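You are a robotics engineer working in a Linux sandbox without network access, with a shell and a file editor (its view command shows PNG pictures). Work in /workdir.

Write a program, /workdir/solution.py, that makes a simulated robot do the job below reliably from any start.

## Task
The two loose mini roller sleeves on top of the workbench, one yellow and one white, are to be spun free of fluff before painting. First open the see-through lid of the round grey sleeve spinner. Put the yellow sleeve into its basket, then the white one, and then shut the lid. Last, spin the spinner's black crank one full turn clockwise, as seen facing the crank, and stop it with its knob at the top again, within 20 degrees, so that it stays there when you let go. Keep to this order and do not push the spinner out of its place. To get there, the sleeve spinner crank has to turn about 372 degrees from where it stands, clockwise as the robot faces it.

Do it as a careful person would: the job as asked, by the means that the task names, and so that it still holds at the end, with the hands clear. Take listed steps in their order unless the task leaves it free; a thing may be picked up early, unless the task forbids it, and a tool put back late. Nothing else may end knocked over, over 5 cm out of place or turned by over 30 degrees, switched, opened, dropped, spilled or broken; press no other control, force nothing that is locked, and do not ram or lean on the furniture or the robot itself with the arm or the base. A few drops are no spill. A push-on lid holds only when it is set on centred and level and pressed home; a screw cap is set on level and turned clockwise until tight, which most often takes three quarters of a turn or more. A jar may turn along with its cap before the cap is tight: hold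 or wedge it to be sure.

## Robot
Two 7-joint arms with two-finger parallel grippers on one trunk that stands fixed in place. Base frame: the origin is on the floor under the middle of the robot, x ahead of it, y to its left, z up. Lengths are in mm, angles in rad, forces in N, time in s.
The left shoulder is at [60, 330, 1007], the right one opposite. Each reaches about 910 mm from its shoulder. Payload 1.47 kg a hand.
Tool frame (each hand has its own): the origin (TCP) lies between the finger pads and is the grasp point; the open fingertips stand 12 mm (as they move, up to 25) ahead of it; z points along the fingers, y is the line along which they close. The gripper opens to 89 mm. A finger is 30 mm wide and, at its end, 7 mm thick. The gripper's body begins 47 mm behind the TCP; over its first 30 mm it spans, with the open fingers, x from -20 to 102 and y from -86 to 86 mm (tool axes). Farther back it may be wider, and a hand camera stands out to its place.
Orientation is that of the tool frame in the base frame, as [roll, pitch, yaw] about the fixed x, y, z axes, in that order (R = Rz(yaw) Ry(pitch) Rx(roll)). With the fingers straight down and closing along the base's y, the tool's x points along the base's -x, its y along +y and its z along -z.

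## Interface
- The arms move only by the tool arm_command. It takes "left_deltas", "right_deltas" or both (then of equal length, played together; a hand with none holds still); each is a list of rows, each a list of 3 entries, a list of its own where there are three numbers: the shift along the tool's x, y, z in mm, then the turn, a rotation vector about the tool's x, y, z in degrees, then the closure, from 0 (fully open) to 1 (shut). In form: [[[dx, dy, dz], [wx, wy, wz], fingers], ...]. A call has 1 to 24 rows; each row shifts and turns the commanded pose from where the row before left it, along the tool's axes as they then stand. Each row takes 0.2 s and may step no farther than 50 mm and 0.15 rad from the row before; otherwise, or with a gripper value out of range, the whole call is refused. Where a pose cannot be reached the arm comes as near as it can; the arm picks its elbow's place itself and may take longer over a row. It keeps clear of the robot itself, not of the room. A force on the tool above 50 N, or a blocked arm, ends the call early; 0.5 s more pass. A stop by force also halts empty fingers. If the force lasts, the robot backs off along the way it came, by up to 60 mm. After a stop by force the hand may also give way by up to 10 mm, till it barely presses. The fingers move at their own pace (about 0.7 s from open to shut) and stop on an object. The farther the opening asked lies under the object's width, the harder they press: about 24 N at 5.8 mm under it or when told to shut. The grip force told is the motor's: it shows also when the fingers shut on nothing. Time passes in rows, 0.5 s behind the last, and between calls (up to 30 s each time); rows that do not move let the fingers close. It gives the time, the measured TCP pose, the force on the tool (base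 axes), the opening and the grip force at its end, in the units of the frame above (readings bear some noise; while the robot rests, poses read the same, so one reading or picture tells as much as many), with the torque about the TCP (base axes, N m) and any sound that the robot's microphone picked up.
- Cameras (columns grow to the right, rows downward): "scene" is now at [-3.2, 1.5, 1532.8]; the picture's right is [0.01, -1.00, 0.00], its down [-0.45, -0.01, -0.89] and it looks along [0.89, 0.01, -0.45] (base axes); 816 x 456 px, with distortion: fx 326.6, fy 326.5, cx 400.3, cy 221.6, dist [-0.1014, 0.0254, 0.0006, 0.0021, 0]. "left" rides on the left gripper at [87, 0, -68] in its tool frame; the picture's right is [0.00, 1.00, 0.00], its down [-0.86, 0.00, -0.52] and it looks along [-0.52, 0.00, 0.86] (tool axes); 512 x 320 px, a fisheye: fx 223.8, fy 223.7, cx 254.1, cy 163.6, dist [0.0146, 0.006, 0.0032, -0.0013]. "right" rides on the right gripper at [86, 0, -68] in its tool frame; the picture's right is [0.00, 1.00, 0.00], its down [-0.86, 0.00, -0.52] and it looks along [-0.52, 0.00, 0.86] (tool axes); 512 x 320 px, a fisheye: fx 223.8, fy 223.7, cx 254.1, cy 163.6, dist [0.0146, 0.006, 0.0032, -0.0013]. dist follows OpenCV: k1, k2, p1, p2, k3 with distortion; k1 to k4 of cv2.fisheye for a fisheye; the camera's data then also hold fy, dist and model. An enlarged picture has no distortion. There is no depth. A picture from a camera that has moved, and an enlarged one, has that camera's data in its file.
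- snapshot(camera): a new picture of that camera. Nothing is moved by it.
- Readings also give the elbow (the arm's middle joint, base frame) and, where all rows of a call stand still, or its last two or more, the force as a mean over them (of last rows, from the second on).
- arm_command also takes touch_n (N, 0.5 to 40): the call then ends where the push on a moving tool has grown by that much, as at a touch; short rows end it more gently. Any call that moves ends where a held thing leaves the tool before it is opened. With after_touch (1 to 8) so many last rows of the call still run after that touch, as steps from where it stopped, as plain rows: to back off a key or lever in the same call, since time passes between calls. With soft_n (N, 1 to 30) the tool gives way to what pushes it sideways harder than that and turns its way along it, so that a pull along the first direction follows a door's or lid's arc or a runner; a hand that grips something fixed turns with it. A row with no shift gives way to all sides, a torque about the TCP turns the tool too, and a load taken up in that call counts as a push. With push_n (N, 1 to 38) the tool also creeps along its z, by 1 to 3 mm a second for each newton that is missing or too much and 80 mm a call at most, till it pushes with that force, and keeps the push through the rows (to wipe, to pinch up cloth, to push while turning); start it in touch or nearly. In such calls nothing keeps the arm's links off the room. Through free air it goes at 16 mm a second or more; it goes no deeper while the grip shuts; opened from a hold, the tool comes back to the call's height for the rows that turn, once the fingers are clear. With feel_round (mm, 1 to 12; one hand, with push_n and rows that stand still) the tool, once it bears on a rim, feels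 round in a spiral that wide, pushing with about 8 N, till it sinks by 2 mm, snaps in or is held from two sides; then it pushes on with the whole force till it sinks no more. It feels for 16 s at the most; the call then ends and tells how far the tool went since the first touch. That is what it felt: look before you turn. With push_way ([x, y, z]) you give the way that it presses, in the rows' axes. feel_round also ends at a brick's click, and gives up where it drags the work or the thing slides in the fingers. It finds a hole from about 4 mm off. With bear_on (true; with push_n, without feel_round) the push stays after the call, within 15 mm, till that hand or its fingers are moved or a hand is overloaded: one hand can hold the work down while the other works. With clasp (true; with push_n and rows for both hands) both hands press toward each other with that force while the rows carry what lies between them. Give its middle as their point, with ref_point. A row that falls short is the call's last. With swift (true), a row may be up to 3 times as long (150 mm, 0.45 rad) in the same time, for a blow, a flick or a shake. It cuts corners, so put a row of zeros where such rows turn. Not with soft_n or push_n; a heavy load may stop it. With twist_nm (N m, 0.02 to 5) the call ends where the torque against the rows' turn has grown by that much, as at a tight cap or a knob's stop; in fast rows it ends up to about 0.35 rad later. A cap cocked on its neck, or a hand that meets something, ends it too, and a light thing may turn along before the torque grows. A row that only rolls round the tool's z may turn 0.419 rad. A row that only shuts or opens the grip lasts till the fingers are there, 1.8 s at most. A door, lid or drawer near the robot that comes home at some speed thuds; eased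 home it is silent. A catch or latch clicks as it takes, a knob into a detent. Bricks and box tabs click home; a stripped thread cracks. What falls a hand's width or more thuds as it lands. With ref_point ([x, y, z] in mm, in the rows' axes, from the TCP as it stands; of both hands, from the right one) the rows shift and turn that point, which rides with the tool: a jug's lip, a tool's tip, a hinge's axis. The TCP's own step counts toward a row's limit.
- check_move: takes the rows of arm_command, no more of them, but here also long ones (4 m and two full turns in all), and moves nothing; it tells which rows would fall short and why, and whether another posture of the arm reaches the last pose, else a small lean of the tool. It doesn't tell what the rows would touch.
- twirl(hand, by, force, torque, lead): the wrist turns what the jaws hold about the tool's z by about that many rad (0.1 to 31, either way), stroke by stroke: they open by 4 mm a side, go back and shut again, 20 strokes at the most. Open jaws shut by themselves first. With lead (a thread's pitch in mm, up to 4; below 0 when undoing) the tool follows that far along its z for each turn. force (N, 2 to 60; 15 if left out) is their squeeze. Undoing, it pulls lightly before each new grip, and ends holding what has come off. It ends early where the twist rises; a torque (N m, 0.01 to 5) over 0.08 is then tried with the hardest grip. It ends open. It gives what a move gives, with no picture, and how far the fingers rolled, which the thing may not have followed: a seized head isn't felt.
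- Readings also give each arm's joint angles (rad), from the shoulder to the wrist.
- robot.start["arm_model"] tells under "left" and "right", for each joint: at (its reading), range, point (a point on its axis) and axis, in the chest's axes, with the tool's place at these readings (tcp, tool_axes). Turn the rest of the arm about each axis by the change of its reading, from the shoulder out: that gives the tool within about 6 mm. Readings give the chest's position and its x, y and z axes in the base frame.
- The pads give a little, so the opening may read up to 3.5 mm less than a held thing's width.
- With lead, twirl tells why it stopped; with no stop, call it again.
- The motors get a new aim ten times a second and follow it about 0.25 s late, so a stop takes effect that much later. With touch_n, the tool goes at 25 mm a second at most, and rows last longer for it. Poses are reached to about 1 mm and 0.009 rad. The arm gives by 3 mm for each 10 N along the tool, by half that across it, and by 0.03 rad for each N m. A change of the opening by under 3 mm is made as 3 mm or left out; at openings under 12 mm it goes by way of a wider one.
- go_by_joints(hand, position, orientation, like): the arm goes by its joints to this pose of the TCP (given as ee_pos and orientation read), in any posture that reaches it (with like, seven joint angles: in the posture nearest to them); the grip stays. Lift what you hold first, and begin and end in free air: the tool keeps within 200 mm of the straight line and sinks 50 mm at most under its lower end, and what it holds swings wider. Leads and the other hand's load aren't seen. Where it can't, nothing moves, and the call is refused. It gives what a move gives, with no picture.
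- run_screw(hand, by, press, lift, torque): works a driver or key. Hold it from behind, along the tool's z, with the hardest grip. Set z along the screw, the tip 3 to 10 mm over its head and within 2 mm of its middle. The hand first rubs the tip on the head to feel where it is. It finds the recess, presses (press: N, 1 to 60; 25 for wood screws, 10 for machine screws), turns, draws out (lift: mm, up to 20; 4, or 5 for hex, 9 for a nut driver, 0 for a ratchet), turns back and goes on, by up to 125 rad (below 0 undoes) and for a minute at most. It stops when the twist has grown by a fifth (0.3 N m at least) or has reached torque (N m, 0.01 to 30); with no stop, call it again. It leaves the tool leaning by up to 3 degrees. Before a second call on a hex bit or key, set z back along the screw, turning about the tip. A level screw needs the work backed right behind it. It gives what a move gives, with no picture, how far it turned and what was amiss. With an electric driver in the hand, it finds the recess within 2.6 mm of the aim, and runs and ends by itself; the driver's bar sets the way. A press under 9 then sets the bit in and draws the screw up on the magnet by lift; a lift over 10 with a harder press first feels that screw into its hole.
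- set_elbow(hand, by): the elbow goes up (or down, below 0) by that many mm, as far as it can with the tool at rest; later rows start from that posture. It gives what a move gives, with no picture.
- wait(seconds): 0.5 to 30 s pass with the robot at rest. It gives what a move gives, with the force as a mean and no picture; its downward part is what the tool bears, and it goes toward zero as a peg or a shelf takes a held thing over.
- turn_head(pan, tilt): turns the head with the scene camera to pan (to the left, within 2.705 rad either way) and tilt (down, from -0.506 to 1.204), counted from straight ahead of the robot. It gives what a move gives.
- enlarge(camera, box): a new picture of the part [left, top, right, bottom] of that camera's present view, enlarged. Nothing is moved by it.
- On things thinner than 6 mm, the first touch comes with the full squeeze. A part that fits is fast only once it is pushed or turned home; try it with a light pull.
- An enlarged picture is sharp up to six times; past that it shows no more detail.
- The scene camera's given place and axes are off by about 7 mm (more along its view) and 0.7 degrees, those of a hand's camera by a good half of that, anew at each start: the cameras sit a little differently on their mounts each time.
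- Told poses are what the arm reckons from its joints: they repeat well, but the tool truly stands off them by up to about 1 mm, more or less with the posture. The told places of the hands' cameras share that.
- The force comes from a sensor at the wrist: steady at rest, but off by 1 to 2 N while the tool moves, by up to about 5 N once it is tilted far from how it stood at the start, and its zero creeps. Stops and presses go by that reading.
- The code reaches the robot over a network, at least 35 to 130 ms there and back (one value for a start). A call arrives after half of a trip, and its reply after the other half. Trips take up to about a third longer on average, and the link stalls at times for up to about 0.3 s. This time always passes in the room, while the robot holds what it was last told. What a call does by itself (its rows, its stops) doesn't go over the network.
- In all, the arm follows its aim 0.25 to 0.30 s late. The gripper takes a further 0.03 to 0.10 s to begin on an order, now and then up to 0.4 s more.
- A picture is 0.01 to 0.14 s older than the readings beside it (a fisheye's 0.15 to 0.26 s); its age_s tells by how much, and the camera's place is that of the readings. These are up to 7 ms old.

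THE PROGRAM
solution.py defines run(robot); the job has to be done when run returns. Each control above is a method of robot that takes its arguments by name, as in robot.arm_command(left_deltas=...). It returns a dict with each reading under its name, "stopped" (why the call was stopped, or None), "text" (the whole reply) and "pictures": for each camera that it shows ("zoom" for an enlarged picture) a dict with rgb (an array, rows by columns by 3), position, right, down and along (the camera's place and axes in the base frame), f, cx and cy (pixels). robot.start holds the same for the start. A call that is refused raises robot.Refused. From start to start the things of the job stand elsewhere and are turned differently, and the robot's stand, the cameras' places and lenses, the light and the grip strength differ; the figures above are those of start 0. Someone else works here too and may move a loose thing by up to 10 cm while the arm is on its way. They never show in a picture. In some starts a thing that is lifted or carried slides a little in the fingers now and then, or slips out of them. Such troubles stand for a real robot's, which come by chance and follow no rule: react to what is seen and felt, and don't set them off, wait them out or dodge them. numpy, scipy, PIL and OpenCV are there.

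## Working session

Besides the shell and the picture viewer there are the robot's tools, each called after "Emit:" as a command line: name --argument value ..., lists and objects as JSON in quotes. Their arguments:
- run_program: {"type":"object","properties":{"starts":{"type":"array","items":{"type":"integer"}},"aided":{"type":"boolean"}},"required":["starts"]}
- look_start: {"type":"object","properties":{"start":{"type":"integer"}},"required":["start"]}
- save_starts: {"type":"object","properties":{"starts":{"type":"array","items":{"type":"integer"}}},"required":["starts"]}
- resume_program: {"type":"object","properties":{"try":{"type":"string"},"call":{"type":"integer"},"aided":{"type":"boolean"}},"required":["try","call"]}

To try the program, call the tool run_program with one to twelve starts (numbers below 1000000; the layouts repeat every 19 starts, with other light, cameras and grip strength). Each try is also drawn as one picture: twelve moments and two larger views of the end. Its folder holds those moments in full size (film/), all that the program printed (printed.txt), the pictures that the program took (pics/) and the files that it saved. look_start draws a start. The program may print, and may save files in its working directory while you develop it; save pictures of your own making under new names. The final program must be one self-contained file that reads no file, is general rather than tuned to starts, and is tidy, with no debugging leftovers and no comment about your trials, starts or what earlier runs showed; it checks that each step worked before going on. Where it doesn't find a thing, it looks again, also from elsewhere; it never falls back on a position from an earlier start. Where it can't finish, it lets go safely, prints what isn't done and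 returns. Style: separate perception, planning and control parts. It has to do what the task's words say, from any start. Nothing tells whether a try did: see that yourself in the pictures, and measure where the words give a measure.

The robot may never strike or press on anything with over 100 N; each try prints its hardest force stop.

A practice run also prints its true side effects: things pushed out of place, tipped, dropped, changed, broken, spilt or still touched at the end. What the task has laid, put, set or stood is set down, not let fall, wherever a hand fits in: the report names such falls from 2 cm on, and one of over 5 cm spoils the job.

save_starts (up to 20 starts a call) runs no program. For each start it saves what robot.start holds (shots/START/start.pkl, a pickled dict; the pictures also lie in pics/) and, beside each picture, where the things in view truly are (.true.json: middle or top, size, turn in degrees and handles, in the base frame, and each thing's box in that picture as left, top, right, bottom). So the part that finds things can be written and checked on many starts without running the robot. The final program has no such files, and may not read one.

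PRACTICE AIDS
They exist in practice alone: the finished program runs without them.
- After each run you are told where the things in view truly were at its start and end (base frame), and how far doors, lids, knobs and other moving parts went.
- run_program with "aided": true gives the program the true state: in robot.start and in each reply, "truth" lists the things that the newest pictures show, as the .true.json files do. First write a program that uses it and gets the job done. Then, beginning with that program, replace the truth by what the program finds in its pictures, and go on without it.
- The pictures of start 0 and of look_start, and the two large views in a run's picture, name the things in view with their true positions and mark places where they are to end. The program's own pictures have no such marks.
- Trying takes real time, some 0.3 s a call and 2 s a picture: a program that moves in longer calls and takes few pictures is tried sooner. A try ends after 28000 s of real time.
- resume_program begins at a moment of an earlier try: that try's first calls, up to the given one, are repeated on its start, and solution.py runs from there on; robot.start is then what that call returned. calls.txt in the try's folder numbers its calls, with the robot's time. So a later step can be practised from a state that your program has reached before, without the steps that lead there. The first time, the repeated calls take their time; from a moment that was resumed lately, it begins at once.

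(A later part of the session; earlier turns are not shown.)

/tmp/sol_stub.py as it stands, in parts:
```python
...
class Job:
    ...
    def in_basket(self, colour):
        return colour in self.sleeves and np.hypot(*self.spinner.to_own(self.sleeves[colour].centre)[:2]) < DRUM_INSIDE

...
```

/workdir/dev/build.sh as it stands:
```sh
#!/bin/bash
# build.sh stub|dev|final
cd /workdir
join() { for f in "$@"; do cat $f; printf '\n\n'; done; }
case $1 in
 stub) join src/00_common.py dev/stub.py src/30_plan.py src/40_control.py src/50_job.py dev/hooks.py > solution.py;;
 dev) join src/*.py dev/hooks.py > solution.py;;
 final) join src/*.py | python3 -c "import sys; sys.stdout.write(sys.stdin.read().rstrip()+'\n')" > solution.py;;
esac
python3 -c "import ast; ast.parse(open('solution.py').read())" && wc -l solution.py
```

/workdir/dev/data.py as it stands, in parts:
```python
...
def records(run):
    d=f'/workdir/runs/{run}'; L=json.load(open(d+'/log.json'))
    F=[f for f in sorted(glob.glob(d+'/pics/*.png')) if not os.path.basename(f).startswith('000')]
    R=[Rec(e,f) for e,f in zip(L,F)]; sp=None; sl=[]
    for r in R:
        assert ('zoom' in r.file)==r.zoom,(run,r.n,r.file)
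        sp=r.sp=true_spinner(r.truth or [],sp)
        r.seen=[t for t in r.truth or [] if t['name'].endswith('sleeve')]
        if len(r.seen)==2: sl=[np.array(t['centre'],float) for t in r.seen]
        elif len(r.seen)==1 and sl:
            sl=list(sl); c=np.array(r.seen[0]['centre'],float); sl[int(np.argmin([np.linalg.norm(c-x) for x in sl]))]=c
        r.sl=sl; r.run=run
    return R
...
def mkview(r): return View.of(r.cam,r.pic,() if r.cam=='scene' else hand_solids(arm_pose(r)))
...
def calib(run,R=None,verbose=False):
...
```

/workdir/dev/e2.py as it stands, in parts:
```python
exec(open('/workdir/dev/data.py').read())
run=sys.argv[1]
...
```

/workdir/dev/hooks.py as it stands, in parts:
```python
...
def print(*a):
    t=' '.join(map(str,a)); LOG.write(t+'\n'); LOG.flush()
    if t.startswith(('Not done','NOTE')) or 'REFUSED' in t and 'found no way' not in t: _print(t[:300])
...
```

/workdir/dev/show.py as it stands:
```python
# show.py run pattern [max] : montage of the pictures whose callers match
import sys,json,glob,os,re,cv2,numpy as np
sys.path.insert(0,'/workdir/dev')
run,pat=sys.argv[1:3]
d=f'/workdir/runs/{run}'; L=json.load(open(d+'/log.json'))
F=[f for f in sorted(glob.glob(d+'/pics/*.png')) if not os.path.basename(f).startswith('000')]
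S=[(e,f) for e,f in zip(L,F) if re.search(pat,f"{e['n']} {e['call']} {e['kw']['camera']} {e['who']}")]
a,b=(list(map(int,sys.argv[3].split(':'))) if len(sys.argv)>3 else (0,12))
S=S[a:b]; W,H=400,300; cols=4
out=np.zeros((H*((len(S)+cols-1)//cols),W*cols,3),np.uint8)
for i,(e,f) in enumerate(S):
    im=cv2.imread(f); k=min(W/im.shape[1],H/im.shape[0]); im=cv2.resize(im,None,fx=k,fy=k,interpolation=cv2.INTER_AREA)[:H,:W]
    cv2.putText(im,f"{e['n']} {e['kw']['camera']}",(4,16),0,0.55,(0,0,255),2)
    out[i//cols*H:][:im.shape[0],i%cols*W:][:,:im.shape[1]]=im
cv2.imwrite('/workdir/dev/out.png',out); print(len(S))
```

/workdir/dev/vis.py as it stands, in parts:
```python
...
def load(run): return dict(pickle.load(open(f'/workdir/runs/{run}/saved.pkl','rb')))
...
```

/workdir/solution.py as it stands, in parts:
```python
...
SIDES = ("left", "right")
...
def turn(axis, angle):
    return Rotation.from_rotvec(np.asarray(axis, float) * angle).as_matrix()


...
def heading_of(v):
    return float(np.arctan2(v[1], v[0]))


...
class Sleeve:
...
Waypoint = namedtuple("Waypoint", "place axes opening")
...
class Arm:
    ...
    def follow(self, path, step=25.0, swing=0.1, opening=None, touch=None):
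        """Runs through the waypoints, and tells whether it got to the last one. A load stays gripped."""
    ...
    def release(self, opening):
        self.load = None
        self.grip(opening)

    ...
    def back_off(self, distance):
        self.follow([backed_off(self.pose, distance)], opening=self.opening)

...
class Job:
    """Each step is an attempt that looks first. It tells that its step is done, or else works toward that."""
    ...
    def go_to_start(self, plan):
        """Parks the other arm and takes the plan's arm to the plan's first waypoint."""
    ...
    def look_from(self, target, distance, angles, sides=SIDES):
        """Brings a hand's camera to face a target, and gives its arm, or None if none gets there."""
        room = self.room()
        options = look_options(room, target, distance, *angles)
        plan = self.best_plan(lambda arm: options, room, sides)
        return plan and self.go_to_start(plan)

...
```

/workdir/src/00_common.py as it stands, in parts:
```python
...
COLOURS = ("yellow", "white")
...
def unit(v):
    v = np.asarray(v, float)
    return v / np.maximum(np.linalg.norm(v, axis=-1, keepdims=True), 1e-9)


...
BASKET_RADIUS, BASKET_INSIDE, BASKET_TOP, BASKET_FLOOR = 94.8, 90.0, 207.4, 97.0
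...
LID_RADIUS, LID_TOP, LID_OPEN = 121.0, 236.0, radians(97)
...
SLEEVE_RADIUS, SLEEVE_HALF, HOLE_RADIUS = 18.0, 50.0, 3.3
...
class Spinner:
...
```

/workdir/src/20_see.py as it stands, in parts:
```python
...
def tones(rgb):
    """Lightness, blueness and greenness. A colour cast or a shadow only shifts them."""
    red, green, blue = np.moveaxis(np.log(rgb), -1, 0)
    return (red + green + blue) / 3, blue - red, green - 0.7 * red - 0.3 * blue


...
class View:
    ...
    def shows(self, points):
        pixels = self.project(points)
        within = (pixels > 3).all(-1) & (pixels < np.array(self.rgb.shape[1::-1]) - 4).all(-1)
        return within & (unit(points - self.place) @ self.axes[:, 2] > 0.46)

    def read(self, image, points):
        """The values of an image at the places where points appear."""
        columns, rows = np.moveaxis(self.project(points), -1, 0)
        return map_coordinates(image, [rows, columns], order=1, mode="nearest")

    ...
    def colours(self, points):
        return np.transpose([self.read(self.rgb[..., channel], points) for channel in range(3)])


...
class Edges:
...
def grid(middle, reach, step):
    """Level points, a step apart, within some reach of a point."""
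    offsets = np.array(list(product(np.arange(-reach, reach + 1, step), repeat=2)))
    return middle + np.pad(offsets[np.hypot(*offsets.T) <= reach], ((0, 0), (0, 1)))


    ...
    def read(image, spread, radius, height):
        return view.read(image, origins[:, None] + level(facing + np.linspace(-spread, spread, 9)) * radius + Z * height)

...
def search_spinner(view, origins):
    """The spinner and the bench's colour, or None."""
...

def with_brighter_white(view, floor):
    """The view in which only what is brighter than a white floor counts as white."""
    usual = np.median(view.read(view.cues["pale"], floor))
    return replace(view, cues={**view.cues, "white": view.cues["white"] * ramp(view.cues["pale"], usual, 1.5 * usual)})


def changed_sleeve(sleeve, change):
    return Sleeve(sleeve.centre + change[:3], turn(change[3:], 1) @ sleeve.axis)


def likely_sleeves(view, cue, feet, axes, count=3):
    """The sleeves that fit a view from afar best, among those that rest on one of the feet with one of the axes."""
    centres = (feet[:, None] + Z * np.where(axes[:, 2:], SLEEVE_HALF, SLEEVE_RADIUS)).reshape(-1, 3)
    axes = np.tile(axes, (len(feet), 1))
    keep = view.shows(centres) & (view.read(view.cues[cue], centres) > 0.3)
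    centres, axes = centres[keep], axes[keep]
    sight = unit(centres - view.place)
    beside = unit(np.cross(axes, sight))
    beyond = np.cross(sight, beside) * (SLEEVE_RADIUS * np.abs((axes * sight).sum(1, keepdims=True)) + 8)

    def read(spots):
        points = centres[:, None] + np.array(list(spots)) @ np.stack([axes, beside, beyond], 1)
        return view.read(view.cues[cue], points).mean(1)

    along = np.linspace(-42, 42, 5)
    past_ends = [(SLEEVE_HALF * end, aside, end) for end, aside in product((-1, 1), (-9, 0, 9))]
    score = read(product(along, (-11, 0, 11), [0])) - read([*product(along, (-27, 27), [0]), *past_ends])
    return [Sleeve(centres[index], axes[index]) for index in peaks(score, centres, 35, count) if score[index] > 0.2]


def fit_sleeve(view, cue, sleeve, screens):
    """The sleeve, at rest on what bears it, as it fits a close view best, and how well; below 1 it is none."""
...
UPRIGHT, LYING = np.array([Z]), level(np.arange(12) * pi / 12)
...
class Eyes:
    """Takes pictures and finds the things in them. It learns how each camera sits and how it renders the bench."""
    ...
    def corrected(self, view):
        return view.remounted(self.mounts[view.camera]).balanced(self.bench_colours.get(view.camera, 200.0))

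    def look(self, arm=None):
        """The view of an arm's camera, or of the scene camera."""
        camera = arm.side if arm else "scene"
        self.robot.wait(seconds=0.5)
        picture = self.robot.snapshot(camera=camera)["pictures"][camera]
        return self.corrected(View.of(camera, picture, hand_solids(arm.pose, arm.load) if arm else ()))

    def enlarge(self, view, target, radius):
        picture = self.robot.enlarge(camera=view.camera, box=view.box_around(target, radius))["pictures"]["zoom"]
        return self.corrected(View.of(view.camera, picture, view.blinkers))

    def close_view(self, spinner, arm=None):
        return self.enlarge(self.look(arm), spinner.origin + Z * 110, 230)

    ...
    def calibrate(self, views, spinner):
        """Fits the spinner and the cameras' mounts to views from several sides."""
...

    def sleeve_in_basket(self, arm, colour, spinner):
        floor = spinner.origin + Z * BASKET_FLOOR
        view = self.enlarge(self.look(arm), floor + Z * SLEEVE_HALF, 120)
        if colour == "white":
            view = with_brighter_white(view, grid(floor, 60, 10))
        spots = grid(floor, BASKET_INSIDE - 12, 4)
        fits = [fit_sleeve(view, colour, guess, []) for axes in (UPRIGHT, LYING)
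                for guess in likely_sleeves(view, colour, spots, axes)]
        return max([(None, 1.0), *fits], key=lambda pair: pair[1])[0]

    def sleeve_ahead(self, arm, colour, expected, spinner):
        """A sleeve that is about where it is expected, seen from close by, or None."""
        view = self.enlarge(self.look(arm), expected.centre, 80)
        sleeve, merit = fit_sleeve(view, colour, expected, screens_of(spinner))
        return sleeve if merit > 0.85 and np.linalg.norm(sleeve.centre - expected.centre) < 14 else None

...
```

Emit:
run_program --starts '[25,26,27,28,29,30,31,34,35,41]'

```text
start 25: the program ran to its end; ended at 363 s after 248 calls; force stops 0; side effects: none; picture: runs/021_start25/film.png
truly, at the start (base frame, mm): sleeve spinner lid middle [640.0, -89.0, 1112.0], turned to -0.0 degrees (shut 0.0, open 100.0); new mini sleeve middle [774.0, 181.0, 930.0], turned 173.0 degrees; new mini sleeve middle [638.0, 235.0, 930.0], turned 123.0 degrees; sleeve spinner crank middle [481.0, -72.0, 993.0], turned to 168.0 degrees (shut 0.0, open 360.0); sleeve spinner basket middle [640.0, -100.0, 1014.0], turned to 1008.0 degrees (shut 0.0, open 360.0)
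truly, at the end (base frame, mm): sleeve spinner lid middle [640.0, -89.0, 1112.0], turned to -0.0 degrees (shut 0.0, open 100.0); new mini sleeve middle [671.0, -96.0, 1027.0], turned -161.0 degrees; new mini sleeve middle [620.0, -110.0, 1027.0], turned 151.0 degrees; sleeve spinner crank middle [481.0, -77.0, 993.0], turned to 536.0 degrees (shut 0.0, open 360.0)
truly, parts that move: sleeve spinner lid turns from 0 (shut) to 100 (open) degrees: -0 at the start, -0 to 96.7 on the way, -0 at the end; sleeve spinner crank turns from 0 (shut) to 360 (open) degrees: 168 at the start, 167.9 to 536 on the way, 536 at the end; sleeve spinner basket turns from 0 (shut) to 360 (open) degrees: 1008 at the start, 1007.4 to 3216.1 on the way, 3216.1 at the end; sleeve spinner basket turns from 0 (shut) to 360 (open) degrees: 1008 at the start, 1007.4 to 1008 on the way, 1007.4 at the end; batten frame left screw turns from 0 (shut) to 1440 (open) degrees: -0 at the start, -0 to -0 on the way, -0 at the end; batten frame left screw shank slides from 0 (shut) to 12 (open) mm: 0 at the start, 0 to 0 on the way, 0 at the end; heat gun switch slides from 0 (shut) to 14 (open) mm: 0 at the start, 0 to 0 on the way, 0 at the end; cordless driver direction switch slides from 0 (shut) to 14 (open) mm: 0 at the start, 0 to 0 on the way, 0 at the end
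NOTE calls 248 t 362.1 cpu 35

start 26: the program ran to its end; ended at 354 s after 248 calls; force stops 0; side effects: none; picture: runs/021_start26/film.png
truly, at the start (base frame, mm): sleeve spinner lid middle [640.0, -139.0, 1112.0], turned to -0.0 degrees (shut 0.0, open 100.0); new mini sleeve middle [540.0, 304.0, 930.0], turned -127.0 degrees; new mini sleeve middle [593.0, 246.0, 930.0], turned 6.0 degrees; sleeve spinner crank middle [481.0, -122.0, 993.0], turned to 168.0 degrees (shut 0.0, open 360.0); sleeve spinner basket middle [640.0, -150.0, 1014.0], turned to 1008.0 degrees (shut 0.0, open 360.0)
truly, at the end (base frame, mm): sleeve spinner lid middle [640.0, -139.0, 1112.0], turned to -0.0 degrees (shut 0.0, open 100.0); new mini sleeve middle [670.0, -139.0, 1027.0], turned -105.0 degrees; new mini sleeve middle [620.0, -162.0, 1027.0], turned 37.0 degrees; sleeve spinner crank middle [481.0, -128.0, 993.0], turned to 537.1 degrees (shut 0.0, open 360.0)
truly, parts that move: sleeve spinner lid turns from 0 (shut) to 100 (open) degrees: -0 at the start, -0 to 96.4 on the way, -0 at the end; sleeve spinner crank turns from 0 (shut) to 360 (open) degrees: 168 at the start, 167.8 to 537.1 on the way, 537.1 at the end; sleeve spinner basket turns from 0 (shut) to 360 (open) degrees: 1008 at the start, 1006.8 to 3222.7 on the way, 3222.7 at the end; sleeve spinner basket turns from 0 (shut) to 360 (open) degrees: 1008 at the start, 1006.8 to 1008 on the way, 1006.8 at the end; batten frame left screw turns from 0 (shut) to 1440 (open) degrees: -0 at the start, -0 to -0 on the way, -0 at the end; batten frame left screw shank slides from 0 (shut) to 12 (open) mm: 0 at the start, 0 to 0 on the way, 0 at the end; batten frame right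 screw turns from 0 (shut) to 1440 (open) degrees: -0 at the start, -0 to -0 on the way, -0 at the end; batten frame right screw shank slides from 0 (shut) to 12 (open) mm: 0 at the start, 0 to 0 on the way, 0 at the end
NOTE calls 248 t 353.6 cpu 37

start 27: the program ran to its end; ended at 376 s after 261 calls; force stops 0; side effects: none; picture: runs/021_start27/film.png
truly, at the start (base frame, mm): sleeve spinner lid middle [690.0, -89.0, 1112.0], turned to -0.0 degrees (shut 0.0, open 100.0); new mini sleeve middle [553.0, 260.0, 930.0], turned 106.0 degrees; new mini sleeve middle [705.0, 86.0, 930.0], turned -65.0 degrees; sleeve spinner crank middle [531.0, -72.0, 993.0], turned to 168.0 degrees (shut 0.0, open 360.0)
truly, at the end (base frame, mm): sleeve spinner lid middle [690.0, -89.0, 1112.0], turned to -0.0 degrees (shut 0.0, open 100.0); new mini sleeve middle [697.0, -76.0, 1027.0], turned 123.0 degrees; new mini sleeve middle [665.0, -114.0, 1027.0], turned 17.0 degrees; sleeve spinner crank middle [531.0, -78.0, 993.0], turned to 537.6 degrees (shut 0.0, open 360.0)
truly, parts that move: sleeve spinner lid turns from 0 (shut) to 100 (open) degrees: -0 at the start, -0 to 96.1 on the way, -0 at the end; sleeve spinner crank turns from 0 (shut) to 360 (open) degrees: 168 at the start, 167.8 to 537.6 on the way, 537.6 at the end; sleeve spinner basket turns from 0 (shut) to 360 (open) degrees: 1008 at the start, 1006.6 to 3225.8 on the way, 3225.8 at the end; sleeve spinner basket turns from 0 (shut) to 360 (open) degrees: 1008 at the start, 1006.9 to 1008 on the way, 1006.9 at the end; batten frame left screw turns from 0 (shut) to 1440 (open) degrees: -0 at the start, -0 to -0 on the way, -0 at the end; batten frame left screw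 shank slides from 0 (shut) to 12 (open) mm: 0 at the start, 0 to 0 on the way, 0 at the end; batten frame right screw turns from 0 (shut) to 1440 (open) degrees: -0 at the start, -0 to -0 on the way, -0 at the end; heat gun switch slides from 0 (shut) to 14 (open) mm: 0 at the start, 0 to 0 on the way, 0 at the end
NOTE calls 261 t 375.5 cpu 36

start 28: the program ran to its end; ended at 357 s after 253 calls; force stops 0; side effects: none; picture: runs/021_start28/film.png
truly, at the start (base frame, mm): sleeve spinner lid middle [690.0, -39.0, 1112.0], turned to -0.0 degrees (shut 0.0, open 100.0); new mini sleeve middle [550.0, 395.0, 930.0], turned 12.0 degrees; new mini sleeve middle [689.0, 451.0, 930.0], turned 54.0 degrees; sleeve spinner crank middle [531.0, -22.0, 993.0], turned to 168.0 degrees (shut 0.0, open 360.0)
truly, at the end (base frame, mm): sleeve spinner lid middle [690.0, -39.0, 1112.0], turned to -0.0 degrees (shut 0.0, open 100.0); new mini sleeve middle [710.0, -28.0, 1027.0], turned 57.0 degrees; new mini sleeve middle [682.0, -71.0, 1027.0], turned 103.0 degrees; sleeve spinner crank middle [531.0, -31.0, 993.0], turned to 541.9 degrees (shut 0.0, open 360.0)
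truly, parts that move: sleeve spinner lid turns from 0 (shut) to 100 (open) degrees: -0 at the start, -0 to 96.5 on the way, -0 at the end; sleeve spinner crank turns from 0 (shut) to 360 (open) degrees: 168 at the start, 167.8 to 541.9 on the way, 541.9 at the end; sleeve spinner basket turns from 0 (shut) to 360 (open) degrees: 1008 at the start, 1007.1 to 3251.2 on the way, 3251.2 at the end; sleeve spinner basket turns from 0 (shut) to 360 (open) degrees: 1008 at the start, 1007.3 to 1008 on the way, 1007.3 at the end; batten frame left screw turns from 0 (shut) to 1440 (open) degrees: -0 at the start, -0 to -0 on the way, -0 at the end; batten frame left screw shank slides from 0 (shut) to 12 (open) mm: 0 at the start, 0 to 0 on the way, 0 at the end; batten frame right screw turns from 0 (shut) to 1440 (open) degrees: -0 at the start, -0 to -0 on the way, -0 at the end; batten frame right screw shank slides from 0 (shut) to 12 (open) mm: 0 at the start, 0 to 0 on the way, 0 at the end
NOTE calls 253 t 356.7 cpu 34

start 29: the program ran to its end; ended at 401 s after 260 calls; force stops 0; side effects: none; picture: runs/021_start29/film.png
truly, at the start (base frame, mm): sleeve spinner lid middle [690.0, -139.0, 1112.0], turned to -0.0 degrees (shut 0.0, open 100.0); new mini sleeve middle [643.0, 148.0, 930.0], turned 54.0 degrees; new mini sleeve middle [572.0, 179.0, 930.0], turned 60.0 degrees; sleeve spinner crank middle [531.0, -122.0, 993.0], turned to 168.0 degrees (shut 0.0, open 360.0)
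truly, at the end (base frame, mm): sleeve spinner lid middle [690.0, -139.0, 1112.0], turned to -0.0 degrees (shut 0.0, open 100.0); new mini sleeve middle [690.0, -131.0, 1027.0], turned 128.0 degrees; new mini sleeve middle [689.0, -177.0, 1027.0], turned 95.0 degrees; sleeve spinner crank middle [531.0, -130.0, 993.0], turned to 539.5 degrees (shut 0.0, open 360.0)
truly, parts that move: sleeve spinner lid turns from 0 (shut) to 100 (open) degrees: -0 at the start, -0 to 95.8 on the way, -0 at the end; sleeve spinner crank turns from 0 (shut) to 360 (open) degrees: 168 at the start, 168 to 539.5 on the way, 539.5 at the end; sleeve spinner basket turns from 0 (shut) to 360 (open) degrees: 1008 at the start, 1007.8 to 3236.9 on the way, 3236.9 at the end; batten frame left screw turns from 0 (shut) to 1440 (open) degrees: -0 at the start, -0 to -0 on the way, -0 at the end; batten frame left screw shank slides from 0 (shut) to 12 (open) mm: 0 at the start, 0 to 0 on the way, 0 at the end; sleeve spinner basket turns from 0 (shut) to 360 (open) degrees: 1008.1 at the start, 1008.1 to 1008.3 on the way, 1008.3 at the end
NOTE calls 260 t 400.4 cpu 38

start 30: the program ran to its end; ended at 361 s after 253 calls; force stops 0; side effects: none; picture: runs/021_start30/film.png
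truly, at the start (base frame, mm): sleeve spinner lid middle [640.0, -39.0, 1112.0], turned to -0.0 degrees (shut 0.0, open 100.0); new mini sleeve middle [553.0, 413.0, 930.0], turned -19.0 degrees; new mini sleeve middle [761.0, 270.0, 930.0], turned 107.0 degrees; sleeve spinner crank middle [481.0, -22.0, 993.0], turned to 168.0 degrees (shut 0.0, open 360.0)
truly, at the end (base frame, mm): sleeve spinner lid middle [640.0, -39.0, 1112.0], turned to -0.0 degrees (shut 0.0, open 100.0); new mini sleeve middle [664.0, -34.0, 1027.0], turned 6.0 degrees; new mini sleeve middle [623.0, -68.0, 1027.0], turned 154.0 degrees; sleeve spinner crank middle [481.0, -30.0, 993.0], turned to 539.5 degrees (shut 0.0, open 360.0)
truly, parts that move: sleeve spinner lid turns from 0 (shut) to 100 (open) degrees: -0 at the start, -0 to 96.1 on the way, -0 at the end; sleeve spinner crank turns from 0 (shut) to 360 (open) degrees: 168 at the start, 167.9 to 539.5 on the way, 539.5 at the end; sleeve spinner basket turns from 0 (shut) to 360 (open) degrees: 1008 at the start, 1007.7 to 3237 on the way, 3237 at the end; sleeve spinner basket turns from 0 (shut) to 360 (open) degrees: 1008 at the start, 1007.3 to 2150 on the way, 2150 at the end; batten frame left screw turns from 0 (shut) to 1440 (open) degrees: -0 at the start, -0 to -0 on the way, -0 at the end; batten frame left screw shank slides from 0 (shut) to 12 (open) mm: 0 at the start, 0 to 0 on the way, 0 at the end; batten frame right screw turns from 0 (shut) to 1440 (open) degrees: -0 at the start, -0 to -0 on the way, -0 at the end; batten frame right screw shank slides from 0 (shut) to 12 (open) mm: 0 at the start, 0 to 0 on the way, 0 at the end
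NOTE calls 253 t 360.1 cpu 34

start 31: the program ran to its end; ended at 363 s after 249 calls; force stops 0; side effects: none; picture: runs/021_start31/film.png
truly, at the start (base frame, mm): sleeve spinner lid middle [640.0, -139.0, 1112.0], turned to -0.0 degrees (shut 0.0, open 100.0); new mini sleeve middle [768.0, 243.0, 930.0], turned 106.0 degrees; new mini sleeve middle [667.0, 60.0, 930.0], turned -176.0 degrees; sleeve spinner crank middle [481.0, -122.0, 993.0], turned to 168.0 degrees (shut 0.0, open 360.0); sleeve spinner basket middle [640.0, -150.0, 1014.0], turned to 1008.0 degrees (shut 0.0, open 360.0)
truly, at the end (base frame, mm): sleeve spinner lid middle [640.0, -139.0, 1112.0], turned to -0.0 degrees (shut 0.0, open 100.0); new mini sleeve middle [671.0, -144.0, 1027.0], turned 120.0 degrees; new mini sleeve middle [617.0, -159.0, 1027.0], turned -119.0 degrees; sleeve spinner crank middle [481.0, -127.0, 993.0], turned to 535.8 degrees (shut 0.0, open 360.0)
truly, parts that move: sleeve spinner lid turns from 0 (shut) to 100 (open) degrees: -0 at the start, -0 to 96 on the way, -0 at the end; sleeve spinner crank turns from 0 (shut) to 360 (open) degrees: 168 at the start, 167.9 to 535.8 on the way, 535.8 at the end; sleeve spinner basket turns from 0 (shut) to 360 (open) degrees: 1008 at the start, 1007.2 to 3214.8 on the way, 3214.8 at the end; sleeve spinner basket turns from 0 (shut) to 360 (open) degrees: 1008 at the start, 1007.2 to 1008 on the way, 1007.2 at the end; cordless driver direction switch slides from 0 (shut) to 14 (open) mm: 0 at the start, 0 to 0 on the way, 0 at the end; heat gun switch slides from 0 (shut) to 14 (open) mm: 0 at the start, 0 to 0 on the way, 0 at the end; batten frame left screw turns from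 0 (shut) to 1440 (open) degrees: -0 at the start, -0 to -0 on the way, -0 at the end; batten frame right screw turns from 0 (shut) to 1440 (open) degrees: -0 at the start, -0 to -0 on the way, -0 at the end
NOTE calls 249 t 362.2 cpu 34

start 34: the program ran to its end; ended at 538 s after 424 calls; force stops 0; side effects: none; picture: runs/021_start34/film.png
truly, at the start (base frame, mm): sleeve spinner lid middle [640.0, -139.0, 1112.0], turned to -0.0 degrees (shut 0.0, open 100.0); new mini sleeve middle [470.0, 46.0, 930.0], turned -177.0 degrees; new mini sleeve middle [763.0, 144.0, 930.0], turned -97.0 degrees; sleeve spinner crank middle [481.0, -122.0, 993.0], turned to 168.0 degrees (shut 0.0, open 360.0); sleeve spinner basket middle [640.0, -150.0, 1014.0], turned to 1008.0 degrees (shut 0.0, open 360.0)
truly, at the end (base frame, mm): sleeve spinner lid middle [640.0, -139.0, 1112.0], turned to -0.0 degrees (shut 0.0, open 100.0); new mini sleeve middle [672.0, -140.0, 1027.0], turned -124.0 degrees; new mini sleeve middle [623.0, -156.0, 1027.0], turned -62.0 degrees; sleeve spinner crank middle [481.0, -128.0, 993.0], turned to 537.0 degrees (shut 0.0, open 360.0)
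truly, parts that move: sleeve spinner lid turns from 0 (shut) to 100 (open) degrees: -0 at the start, -0 to 95.9 on the way, -0 at the end; sleeve spinner crank turns from 0 (shut) to 360 (open) degrees: 168 at the start, 167.9 to 537 on the way, 537 at the end; sleeve spinner basket turns from 0 (shut) to 360 (open) degrees: 1008 at the start, 1007.5 to 3222.3 on the way, 3222.3 at the end; sleeve spinner basket turns from 0 (shut) to 360 (open) degrees: 1008 at the start, 1007.5 to 1008 on the way, 1007.5 at the end; batten frame left screw turns from 0 (shut) to 1440 (open) degrees: -0 at the start, -0 to -0 on the way, -0 at the end; heat gun switch slides from 0 (shut) to 14 (open) mm: 0 at the start, 0 to 0 on the way, 0 at the end; batten frame right screw turns from 0 (shut) to 1440 (open) degrees: -0 at the start, -0 to -0 on the way, -0 at the end; batten frame right screw shank slides from 0 (shut) to 12 (open) mm: 0 at the start, 0 to 0 on the way, 0 at the end
NOTE sleeve_in_basket ['white'] None
NOTE sleeve_in_basket ['white'] None
NOTE trouble in search the white sleeve is nowhere to be seen
NOTE trouble in put_in the white sleeve is nowhere to be seen
NOTE search ('white',)
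NOTE calls 424 t 537.3 cpu 57

start 35: the program ran to its end; ended at 360 s after 247 calls; force stops 0; side effects: none; picture: runs/021_start35/film.png
truly, at the start (base frame, mm): sleeve spinner lid middle [640.0, -89.0, 1112.0], turned to -0.0 degrees (shut 0.0, open 100.0); new mini sleeve middle [474.0, 20.0, 930.0], turned -177.0 degrees; new mini sleeve middle [731.0, 255.0, 930.0], turned 99.0 degrees; sleeve spinner crank middle [481.0, -72.0, 993.0], turned to 168.0 degrees (shut 0.0, open 360.0); sleeve spinner basket middle [640.0, -100.0, 1014.0], turned to 1008.0 degrees (shut 0.0, open 360.0)
truly, at the end (base frame, mm): sleeve spinner lid middle [640.0, -89.0, 1112.0], turned to -0.0 degrees (shut 0.0, open 100.0); new mini sleeve middle [668.0, -89.0, 1027.0], turned -135.0 degrees; new mini sleeve middle [622.0, -114.0, 1027.0], turned 136.0 degrees; sleeve spinner crank middle [481.0, -79.0, 993.0], turned to 538.2 degrees (shut 0.0, open 360.0)
truly, parts that move: sleeve spinner lid turns from 0 (shut) to 100 (open) degrees: -0 at the start, -0 to 96.7 on the way, -0 at the end; sleeve spinner crank turns from 0 (shut) to 360 (open) degrees: 168 at the start, 167.9 to 538.2 on the way, 538.2 at the end; sleeve spinner basket turns from 0 (shut) to 360 (open) degrees: 1008 at the start, 1007.5 to 3229.4 on the way, 3229.4 at the end; sleeve spinner basket turns from 0 (shut) to 360 (open) degrees: 1008 at the start, 1007.5 to 1008 on the way, 1007.5 at the end; batten frame left screw turns from 0 (shut) to 1440 (open) degrees: -0 at the start, -0 to -0 on the way, -0 at the end; batten frame left screw shank slides from 0 (shut) to 12 (open) mm: 0 at the start, 0 to 0 on the way, 0 at the end; batten frame right screw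 turns from 0 (shut) to 1440 (open) degrees: -0 at the start, -0 to -0 on the way, -0 at the end; batten frame right screw shank slides from 0 (shut) to 12 (open) mm: 0 at the start, 0 to 0 on the way, 0 at the end
NOTE calls 247 t 358.8 cpu 37

start 41: the program ran to its end; ended at 369 s after 247 calls; force stops 0; side effects: none; picture: runs/021_start41/film.png
truly, at the start (base frame, mm): sleeve spinner lid middle [640.0, -139.0, 1112.0], turned to -0.0 degrees (shut 0.0, open 100.0); new mini sleeve middle [454.0, -21.0, 930.0], turned 21.0 degrees; new mini sleeve middle [787.0, 264.0, 930.0], turned 173.0 degrees; sleeve spinner crank middle [481.0, -122.0, 993.0], turned to 168.0 degrees (shut 0.0, open 360.0); sleeve spinner basket middle [640.0, -150.0, 1014.0], turned to 1008.0 degrees (shut 0.0, open 360.0)
truly, at the end (base frame, mm): sleeve spinner lid middle [640.0, -139.0, 1112.0], turned to -0.0 degrees (shut 0.0, open 100.0); new mini sleeve middle [666.0, -130.0, 1027.0], turned 82.0 degrees; new mini sleeve middle [628.0, -161.0, 1027.0], turned -151.0 degrees; sleeve spinner crank middle [481.0, -130.0, 993.0], turned to 540.3 degrees (shut 0.0, open 360.0)
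truly, parts that move: sleeve spinner lid turns from 0 (shut) to 100 (open) degrees: -0 at the start, -0 to 96.2 on the way, -0 at the end; sleeve spinner crank turns from 0 (shut) to 360 (open) degrees: 168 at the start, 167.9 to 540.3 on the way, 540.3 at the end; sleeve spinner basket turns from 0 (shut) to 360 (open) degrees: 1008 at the start, 1007.3 to 3241.6 on the way, 3241.6 at the end; sleeve spinner basket turns from 0 (shut) to 360 (open) degrees: 1008 at the start, 1007.3 to 1008 on the way, 1007.3 at the end; batten frame left screw turns from 0 (shut) to 1440 (open) degrees: -0 at the start, -0 to -0 on the way, -0 at the end; batten frame left screw shank slides from 0 (shut) to 12 (open) mm: 0 at the start, 0 to 0 on the way, 0 at the end; batten frame right screw turns from 0 (shut) to 1440 (open) degrees: -0 at the start, -0 to -0 on the way, -0 at the end; batten frame right screw shank slides from 0 (shut) to 12 (open) mm: 0 at the start, 0 to 0 on the way, 0 at the end
NOTE calls 247 t 368.2 cpu 36
```

```bash
cd /workdir && python3 dev/show.py 021_start34 'enlarge.*sleeve_in_basket' 0:8; grep -B7 -E "= sleeve_in_basket \['white" runs/021_start34/log.txt | grep -E "FIT|= sleeve_in" | sed 's/array//g' | cut -c1-120; echo; grep -h -B8 -E "= sleeve_in_basket \['white'\] Sl" runs/0{17,18,19,21}*/log.txt | grep FIT | awk '$(NF-1)>0.7 && $NF>0.2 {print $2,$(NF-2),$(NF-1),$NF}' | sort -k4n | head -12
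```

```text
4
   FIT left white [ 623.77 -117.68 1027.2 ] [0. 0. 1.] 0.04 0.35 0.1
   FIT left white [ 631.57 -182.61 1027.2 ] [0. 0. 1.] 0.2 0.0 0.12
   FIT left white [ 613.48 -155.51 1027.2 ] [0. 0. 1.] 0.04 0.4 0.08
   FIT left white [ 623.08 -164.2   995.2 ] [-0.13  0.99  0.  ] 0.33 0.0 0.37
   FIT left white [ 639.19 -114.6   995.2 ] [0.64 0.77 0.  ] 0.15 0.0 0.25
   FIT left white [ 626.9 -187.8  995.2] [-0.13  0.99  0.  ] 0.17 0.0 0.17
  = sleeve_in_basket ['white'] None
   FIT right white [ 642.77 -136.23 1027.2 ] [0. 0. 1.] 0.42 0.08 0.42
   FIT right white [ 689.2  -136.64 1027.2 ] [0. 0. 1.] 0.26 0.0 0.28
   FIT right white [ 572.98 -137.16 1027.2 ] [0. 0. 1.] 0.1 0.0 -0.06
   FIT right white [ 670.41 -137.91  995.2 ] [ 1.   -0.01  0.  ] 0.32 0.0 0.38
   FIT right white [ 704.77 -136.23  995.2 ] [-0.91  0.42  0.  ] 0.31 0.09 0.35
   FIT right white [ 612.61 -134.35  995.2 ] [-0.93  0.37  0.  ] 0.28 1.0 0.11
  = sleeve_in_basket ['white'] None
   FIT right white [ 624.61 -138.73 1027.2 ] [0. 0. 1.] 1.0 1.0 0.97
   FIT right white [ 654.72 -132.63  995.2 ] [0.98 0.2  0.  ] 0.15 0.0 0.26
   FIT right white [ 606.56 -156.51  995.2 ] [0.78 0.63 0.  ] 0.22 0.0 0.27
   FIT right white [ 619.82 -110.78  995.2 ] [-0.32  0.95  0.  ] 0.2 0.0 0.27
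  = sleeve_in_basket ['white'] Sleeve(centre=([ 624.61, -138.73, 1027.2 ]), axis=([0., 0., 1.]))

left 0.69 1.0 0.65
right 0.72 1.0 0.66
left 0.93 1.0 0.91
left 0.96 1.0 0.91
left 1.0 1.0 0.91
left 1.0 1.0 0.91
left 1.0 1.0 0.92
left 1.0 1.0 0.92
right 1.0 1.0 0.92
left 0.96 1.0 0.95
left 1.0 1.0 0.95
left 1.0 1.0 0.95
```

View /workdir/dev/out.png

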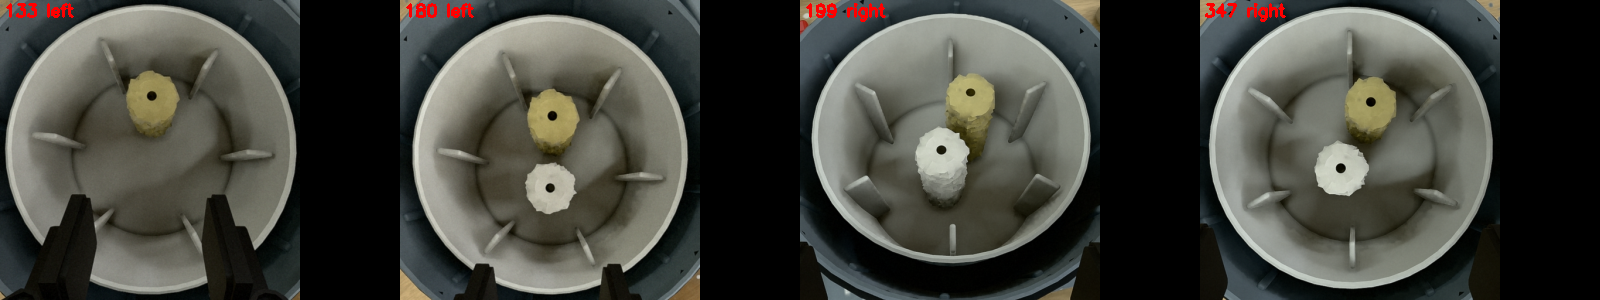

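```bash
cd /workdir && cat > dev/replay.py <<'EOF'
# offline copies of the views of unaided runs, with the run's own calibration
exec(open('/workdir/dev/data.py').read())
import re
def run_views(run):
    R=records(run); cache=f'/workdir/runs/{run}/calib.pkl'
    if not os.path.exists(cache):
        r0=[r for r in R if r.cam=='scene' and not r.zoom][0]
        sp,c0=search_spinner(mkview(r0),grid(np.array([0,0,880.]),1200,8))
        E=Eyes(None); V=[mkview(r) for r in R if r.zoom and 'close_view' in r.who]
        sp=E.calibrate(V,sp)
        pickle.dump((sp.origin,sp.yaw,E.mounts,E.bench_colours),open(cache,'wb'))
    o,yaw,mounts,cols=pickle.load(open(cache,'rb')); E=Eyes(None); E.mounts=mounts; E.bench_colours=cols
    return R,Spinner(o,yaw,radians(-12),LID_OPEN),(lambda r:E.corrected(mkview(r)))
UNAIDED=[os.path.basename(d) for d in sorted(glob.glob('/workdir/runs/0*')) if int(os.path.basename(d)[:3])>=17 and os.path.exists(d+'/log.json')]
def grey(c): return np.repeat((np.clip(c,0,1)*255).astype(np.uint8)[...,None],3,2)
def sheet(ims,cols,size=256,path='/workdir/dev/out.png'):
    ims=[cv2.resize(i,(size,size),interpolation=cv2.INTER_AREA) for i in ims]
    while len(ims)%cols: ims.append(0*ims[0])
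    cv2.imwrite(path,np.vstack([np.hstack(ims[i:i+cols]) for i in range(0,len(ims),cols)])[...,::-1])
EOF
cat > dev/b1.py <<'EOF'
exec(open('/workdir/dev/replay.py').read())
R,sp,mk=run_views('021_start34'); ims=[]
for r in R:
    if r.zoom and 'sleeve_in_basket' in r.who:
        v=mk(r); floor=sp.origin+Z*BASKET_FLOOR; w=with_brighter_white(v,grid(floor,60,10))
        ims+=[v.lens['rgb'],grey(v.cues['white']),grey(w.cues['white']),grey(v.cues['yellow']),grey(v.cues['pale']/1.3)]
        l,b,g=tones(v.colours(np.array([[632,-138.7,1077.]]))/mk(r).rgb.dtype.type(1)/pickle.load(open('/workdir/runs/021_start34/calib.pkl','rb'))[3][r.cam]); print(r.n,l,b,g)
sheet(ims,5)
EOF
python3 dev/b1.py
```

```text
133 [-0.4] [0.3] [0.03]
180 [0.28] [0.35] [0.02]
199 [0.35] [0.36] [0.02]
347 [0.32] [0.35] [0.02]
```

View /workdir/dev/out.png

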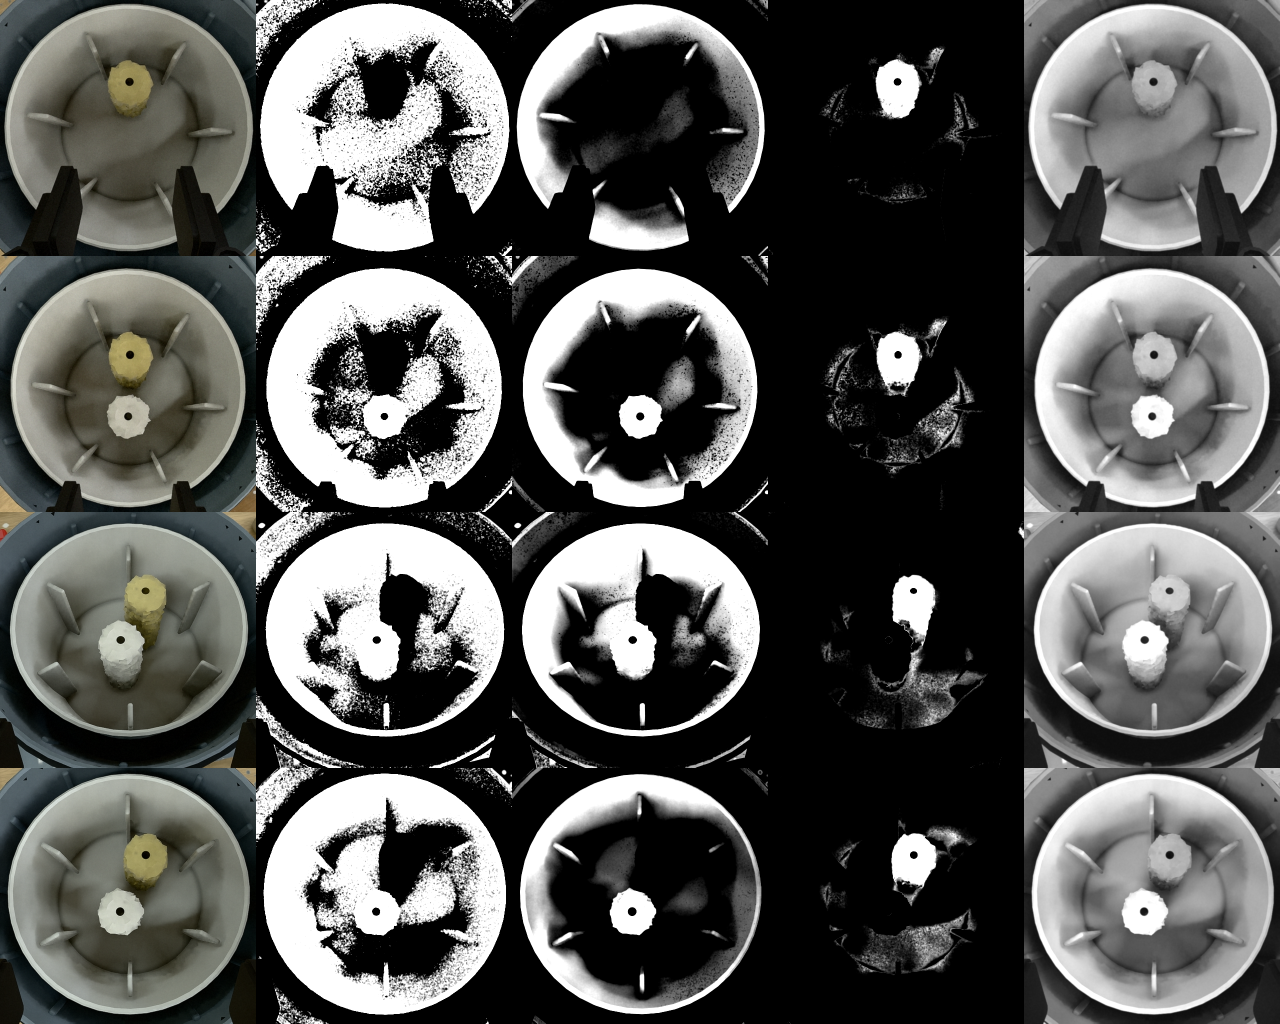

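```bash
cd /workdir && python3 - <<'EOF'
def sub(path, old, new):
    s=open(path).read(); assert s.count(old)==1,(path,old,s.count(old))
    open(path,'w').write(s.replace(old,new))
s='src/20_see.py'
a=open(s).read(); i=a.index('def with_brighter_white'); k=a.index('def changed_sleeve')
a=a[:i]+'''def with_white_as_lightness(view):
    """The view for the basket, which has the white sleeve's hue but is darker."""
    return replace(view, cues={**view.cues, "white": 3 + 2.5 * np.log(view.cues["pale"]) - view.cues["yellow"]})


'''+a[k:]
open(s,'w').write(a)
sub(s,'''    keep = view.shows(centres) & (view.read(view.cues[cue], centres) > 0.3)
    centres, axes = centres[keep], axes[keep]
    sight = unit(centres - view.place)
    beside = unit(np.cross(axes, sight))
''','''    keep = view.shows(centres) & (view.read(view.cues[cue], centres + 8 * view.axes[:, 0]) > 0.3)
    centres, axes = centres[keep], axes[keep]
    sight = unit(centres - view.place)
    beside = unit(np.cross(axes, sight))
''')
sub(s,'product(along, (-11, 0, 11), [0])','product(along, (-10, 10), [0])')
a=open(s).read(); i=a.index('    def sleeve_in_basket'); k=a.index('    def sleeve_ahead')
a=a[:i]+'''    def sleeve_in_basket(self, arm, colour, spinner):
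        floor = spinner.origin + Z * BASKET_FLOOR
        view = with_white_as_lightness(self.enlarge(self.look(arm), floor + Z * SLEEVE_HALF, 120))
        fits = [fit_sleeve(view, colour, guess, []) for axes in (UPRIGHT, LYING)
                for guess in likely_sleeves(view, colour, grid(floor, BASKET_INSIDE - 15, 4), axes)]
        return max([(None, 1.0), *fits], key=lambda pair: pair[1])[0]

'''+a[k:]
open(s,'w').write(a)
EOF
cat > dev/b2.py <<'EOF'
exec(open('/workdir/dev/replay.py').read())
runs=sys.argv[1:] or UNAIDED
for run in runs:
    R,sp,mk=run_views(run); out=[]
    for r in R:
        if r.zoom and 'sleeve_in_basket' in r.who:
            floor=sp.origin+Z*BASKET_FLOOR; v=with_white_as_lightness(mk(r)); o=f'{r.n}:'
            for c in COLOURS:
                for axes in (UPRIGHT,LYING):
                    fits=[fit_sleeve(v,c,g,[]) for g in likely_sleeves(v,c,grid(floor,BASKET_INSIDE-15,4),axes)]
                    o+=' %.2f'%max([m for _,m in fits],default=0)
                o+=' /' if c=='yellow' else ''
            out.append(o)
    print(run,' | '.join(out),flush=True)
EOF
time python3 dev/b2.py
```

```text
017_start0 132: 1.69 0.41 / 0.80 0.87 | 179: 1.65 0.53 / 1.95 1.85 | 230: 1.69 0.46 / 0.98 0.83 | 330: 1.51 0.56 / 2.44 1.12
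018_start13 158: 1.66 0.35 / 0.89 0.92 | 212: 0.33 0.38 / 2.70 1.17
018_start14 132: 1.71 0.32 / 0.22 0.51 | 208: 1.52 0.39 / 2.72 0.97
018_start16 132: 1.69 0.27 / 0.82 0.79 | 176: 1.39 0.44 / 2.75 1.13
018_start17 131: 1.64 0.33 / 0.67 0.54 | 202: 1.43 0.63 / 2.56 1.09
019_start20 125: 1.64 0.45 / 0.96 0.88 | 168: 1.37 0.41 / 2.59 1.21
019_start21 137: 0.00 0.00 / 1.24 1.78 | 183: 1.64 0.47 / 0.94 0.58 | 231: 1.60 0.69 / 1.94 1.73 | 324: 1.66 0.53 / 1.09 1.06
019_start22 131: 1.66 0.39 / 0.53 0.70 | 175: 1.45 0.34 / 2.64 1.09
019_start23 129: 1.64 0.43 / 1.04 0.94 | 171: 1.54 0.35 / 2.91 1.16
019_start24 133: 1.68 0.35 / 0.91 0.66 | 180: 1.35 0.32 / 2.90 1.07
019_start37 141: 1.60 0.20 / 0.85 0.51 | 183: 1.55 0.33 / 2.41 0.74
020_start17 130: 1.68 0.37 / 0.78 0.51 | 173: 1.31 0.65 / 2.91 1.29
020_start21 134: 1.51 0.40 / 1.80 1.26 | 181: 1.33 0.61 / 3.05 1.05
021_start25 128: 1.67 0.31 / 0.68 0.58 | 171: 1.30 0.36 / 0.91 1.24
021_start26 126: 1.56 0.47 / 1.09 0.90 | 169: 1.18 0.57 / 2.91 1.29
021_start27 135: 1.66 0.39 / 0.44 0.80 | 181: 1.48 0.51 / 2.91 0.91
021_start28 127: 1.71 0.36 / 0.46 1.13 | 170: 1.43 0.46 / 2.96 1.34
021_start29 132: 1.71 0.21 / 1.21 0.89 | 181: 1.62 0.36 / 2.85 1.16
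021_start30 129: 1.62 0.34 / 0.49 0.76 | 173: 1.67 0.46 / 2.97 0.97
021_start31 128: 1.66 0.47 / 0.63 0.87 | 172: 1.45 0.42 / 2.58 1.19
021_start34 133: 1.64 0.44 / 0.73 0.67 | 180: 1.37 0.67 / 2.69 1.25 | 199: 1.24 0.49 / 2.18 1.73 | 347: 1.37 0.43 / 2.80 1.06
021_start35 125: 1.69 0.38 / 0.73 0.48 | 169: 1.43 0.51 / 2.81 1.09
021_start41 126: 1.67 0.37 / 0.75 0.91 | 170: 1.51 0.49 / 2.55 1.08
real	0m54.712s
user	1m8.277s
sys	0m0.512s
```

```bash
cd /workdir && cat > dev/scen_dropin.py <<'EOF'

# scenario: the sleeves fall into the basket; only pictures are gathered
_stand=Job.stand
def stand(self,arm,plan):
    self.go_to_start(plan)
    arm.follow([Waypoint(arm.place+Z*15,arm.axes@turn(Y,-0.3),arm.opening)]); arm.release(60)
    arm.robot.wait(seconds=2); arm.back_off(30)
    return True
Job.stand=stand
def nib(self,arm,colour):
    self.eyes.sleeve_in_basket(arm,colour,self.spinner)
    t=self.spinner.origin+Z*BASKET_FLOOR
    for side in SIDES:
        a=self.look_from(t,330,(heading_of(t),radians(75),0.0),[side])
        if a: self.eyes.sleeve_in_basket(a,colour,self.spinner)
    self.in_basket[colour]=Sleeve(np.array([0,0,BASKET_FLOOR+18.]),X); return True
Job.note_in_basket=nib
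_steps=Job.steps
Job.steps=lambda self:_steps(self)[:4]
EOF
cat > dev/scen.sh <<'EOF'
#!/bin/bash
cd /workdir; dev/build.sh dev; cat dev/scen_$1.py >> solution.py
EOF
chmod +x dev/scen.sh; dev/scen.sh dropin
```

```text
1847 solution.py
```

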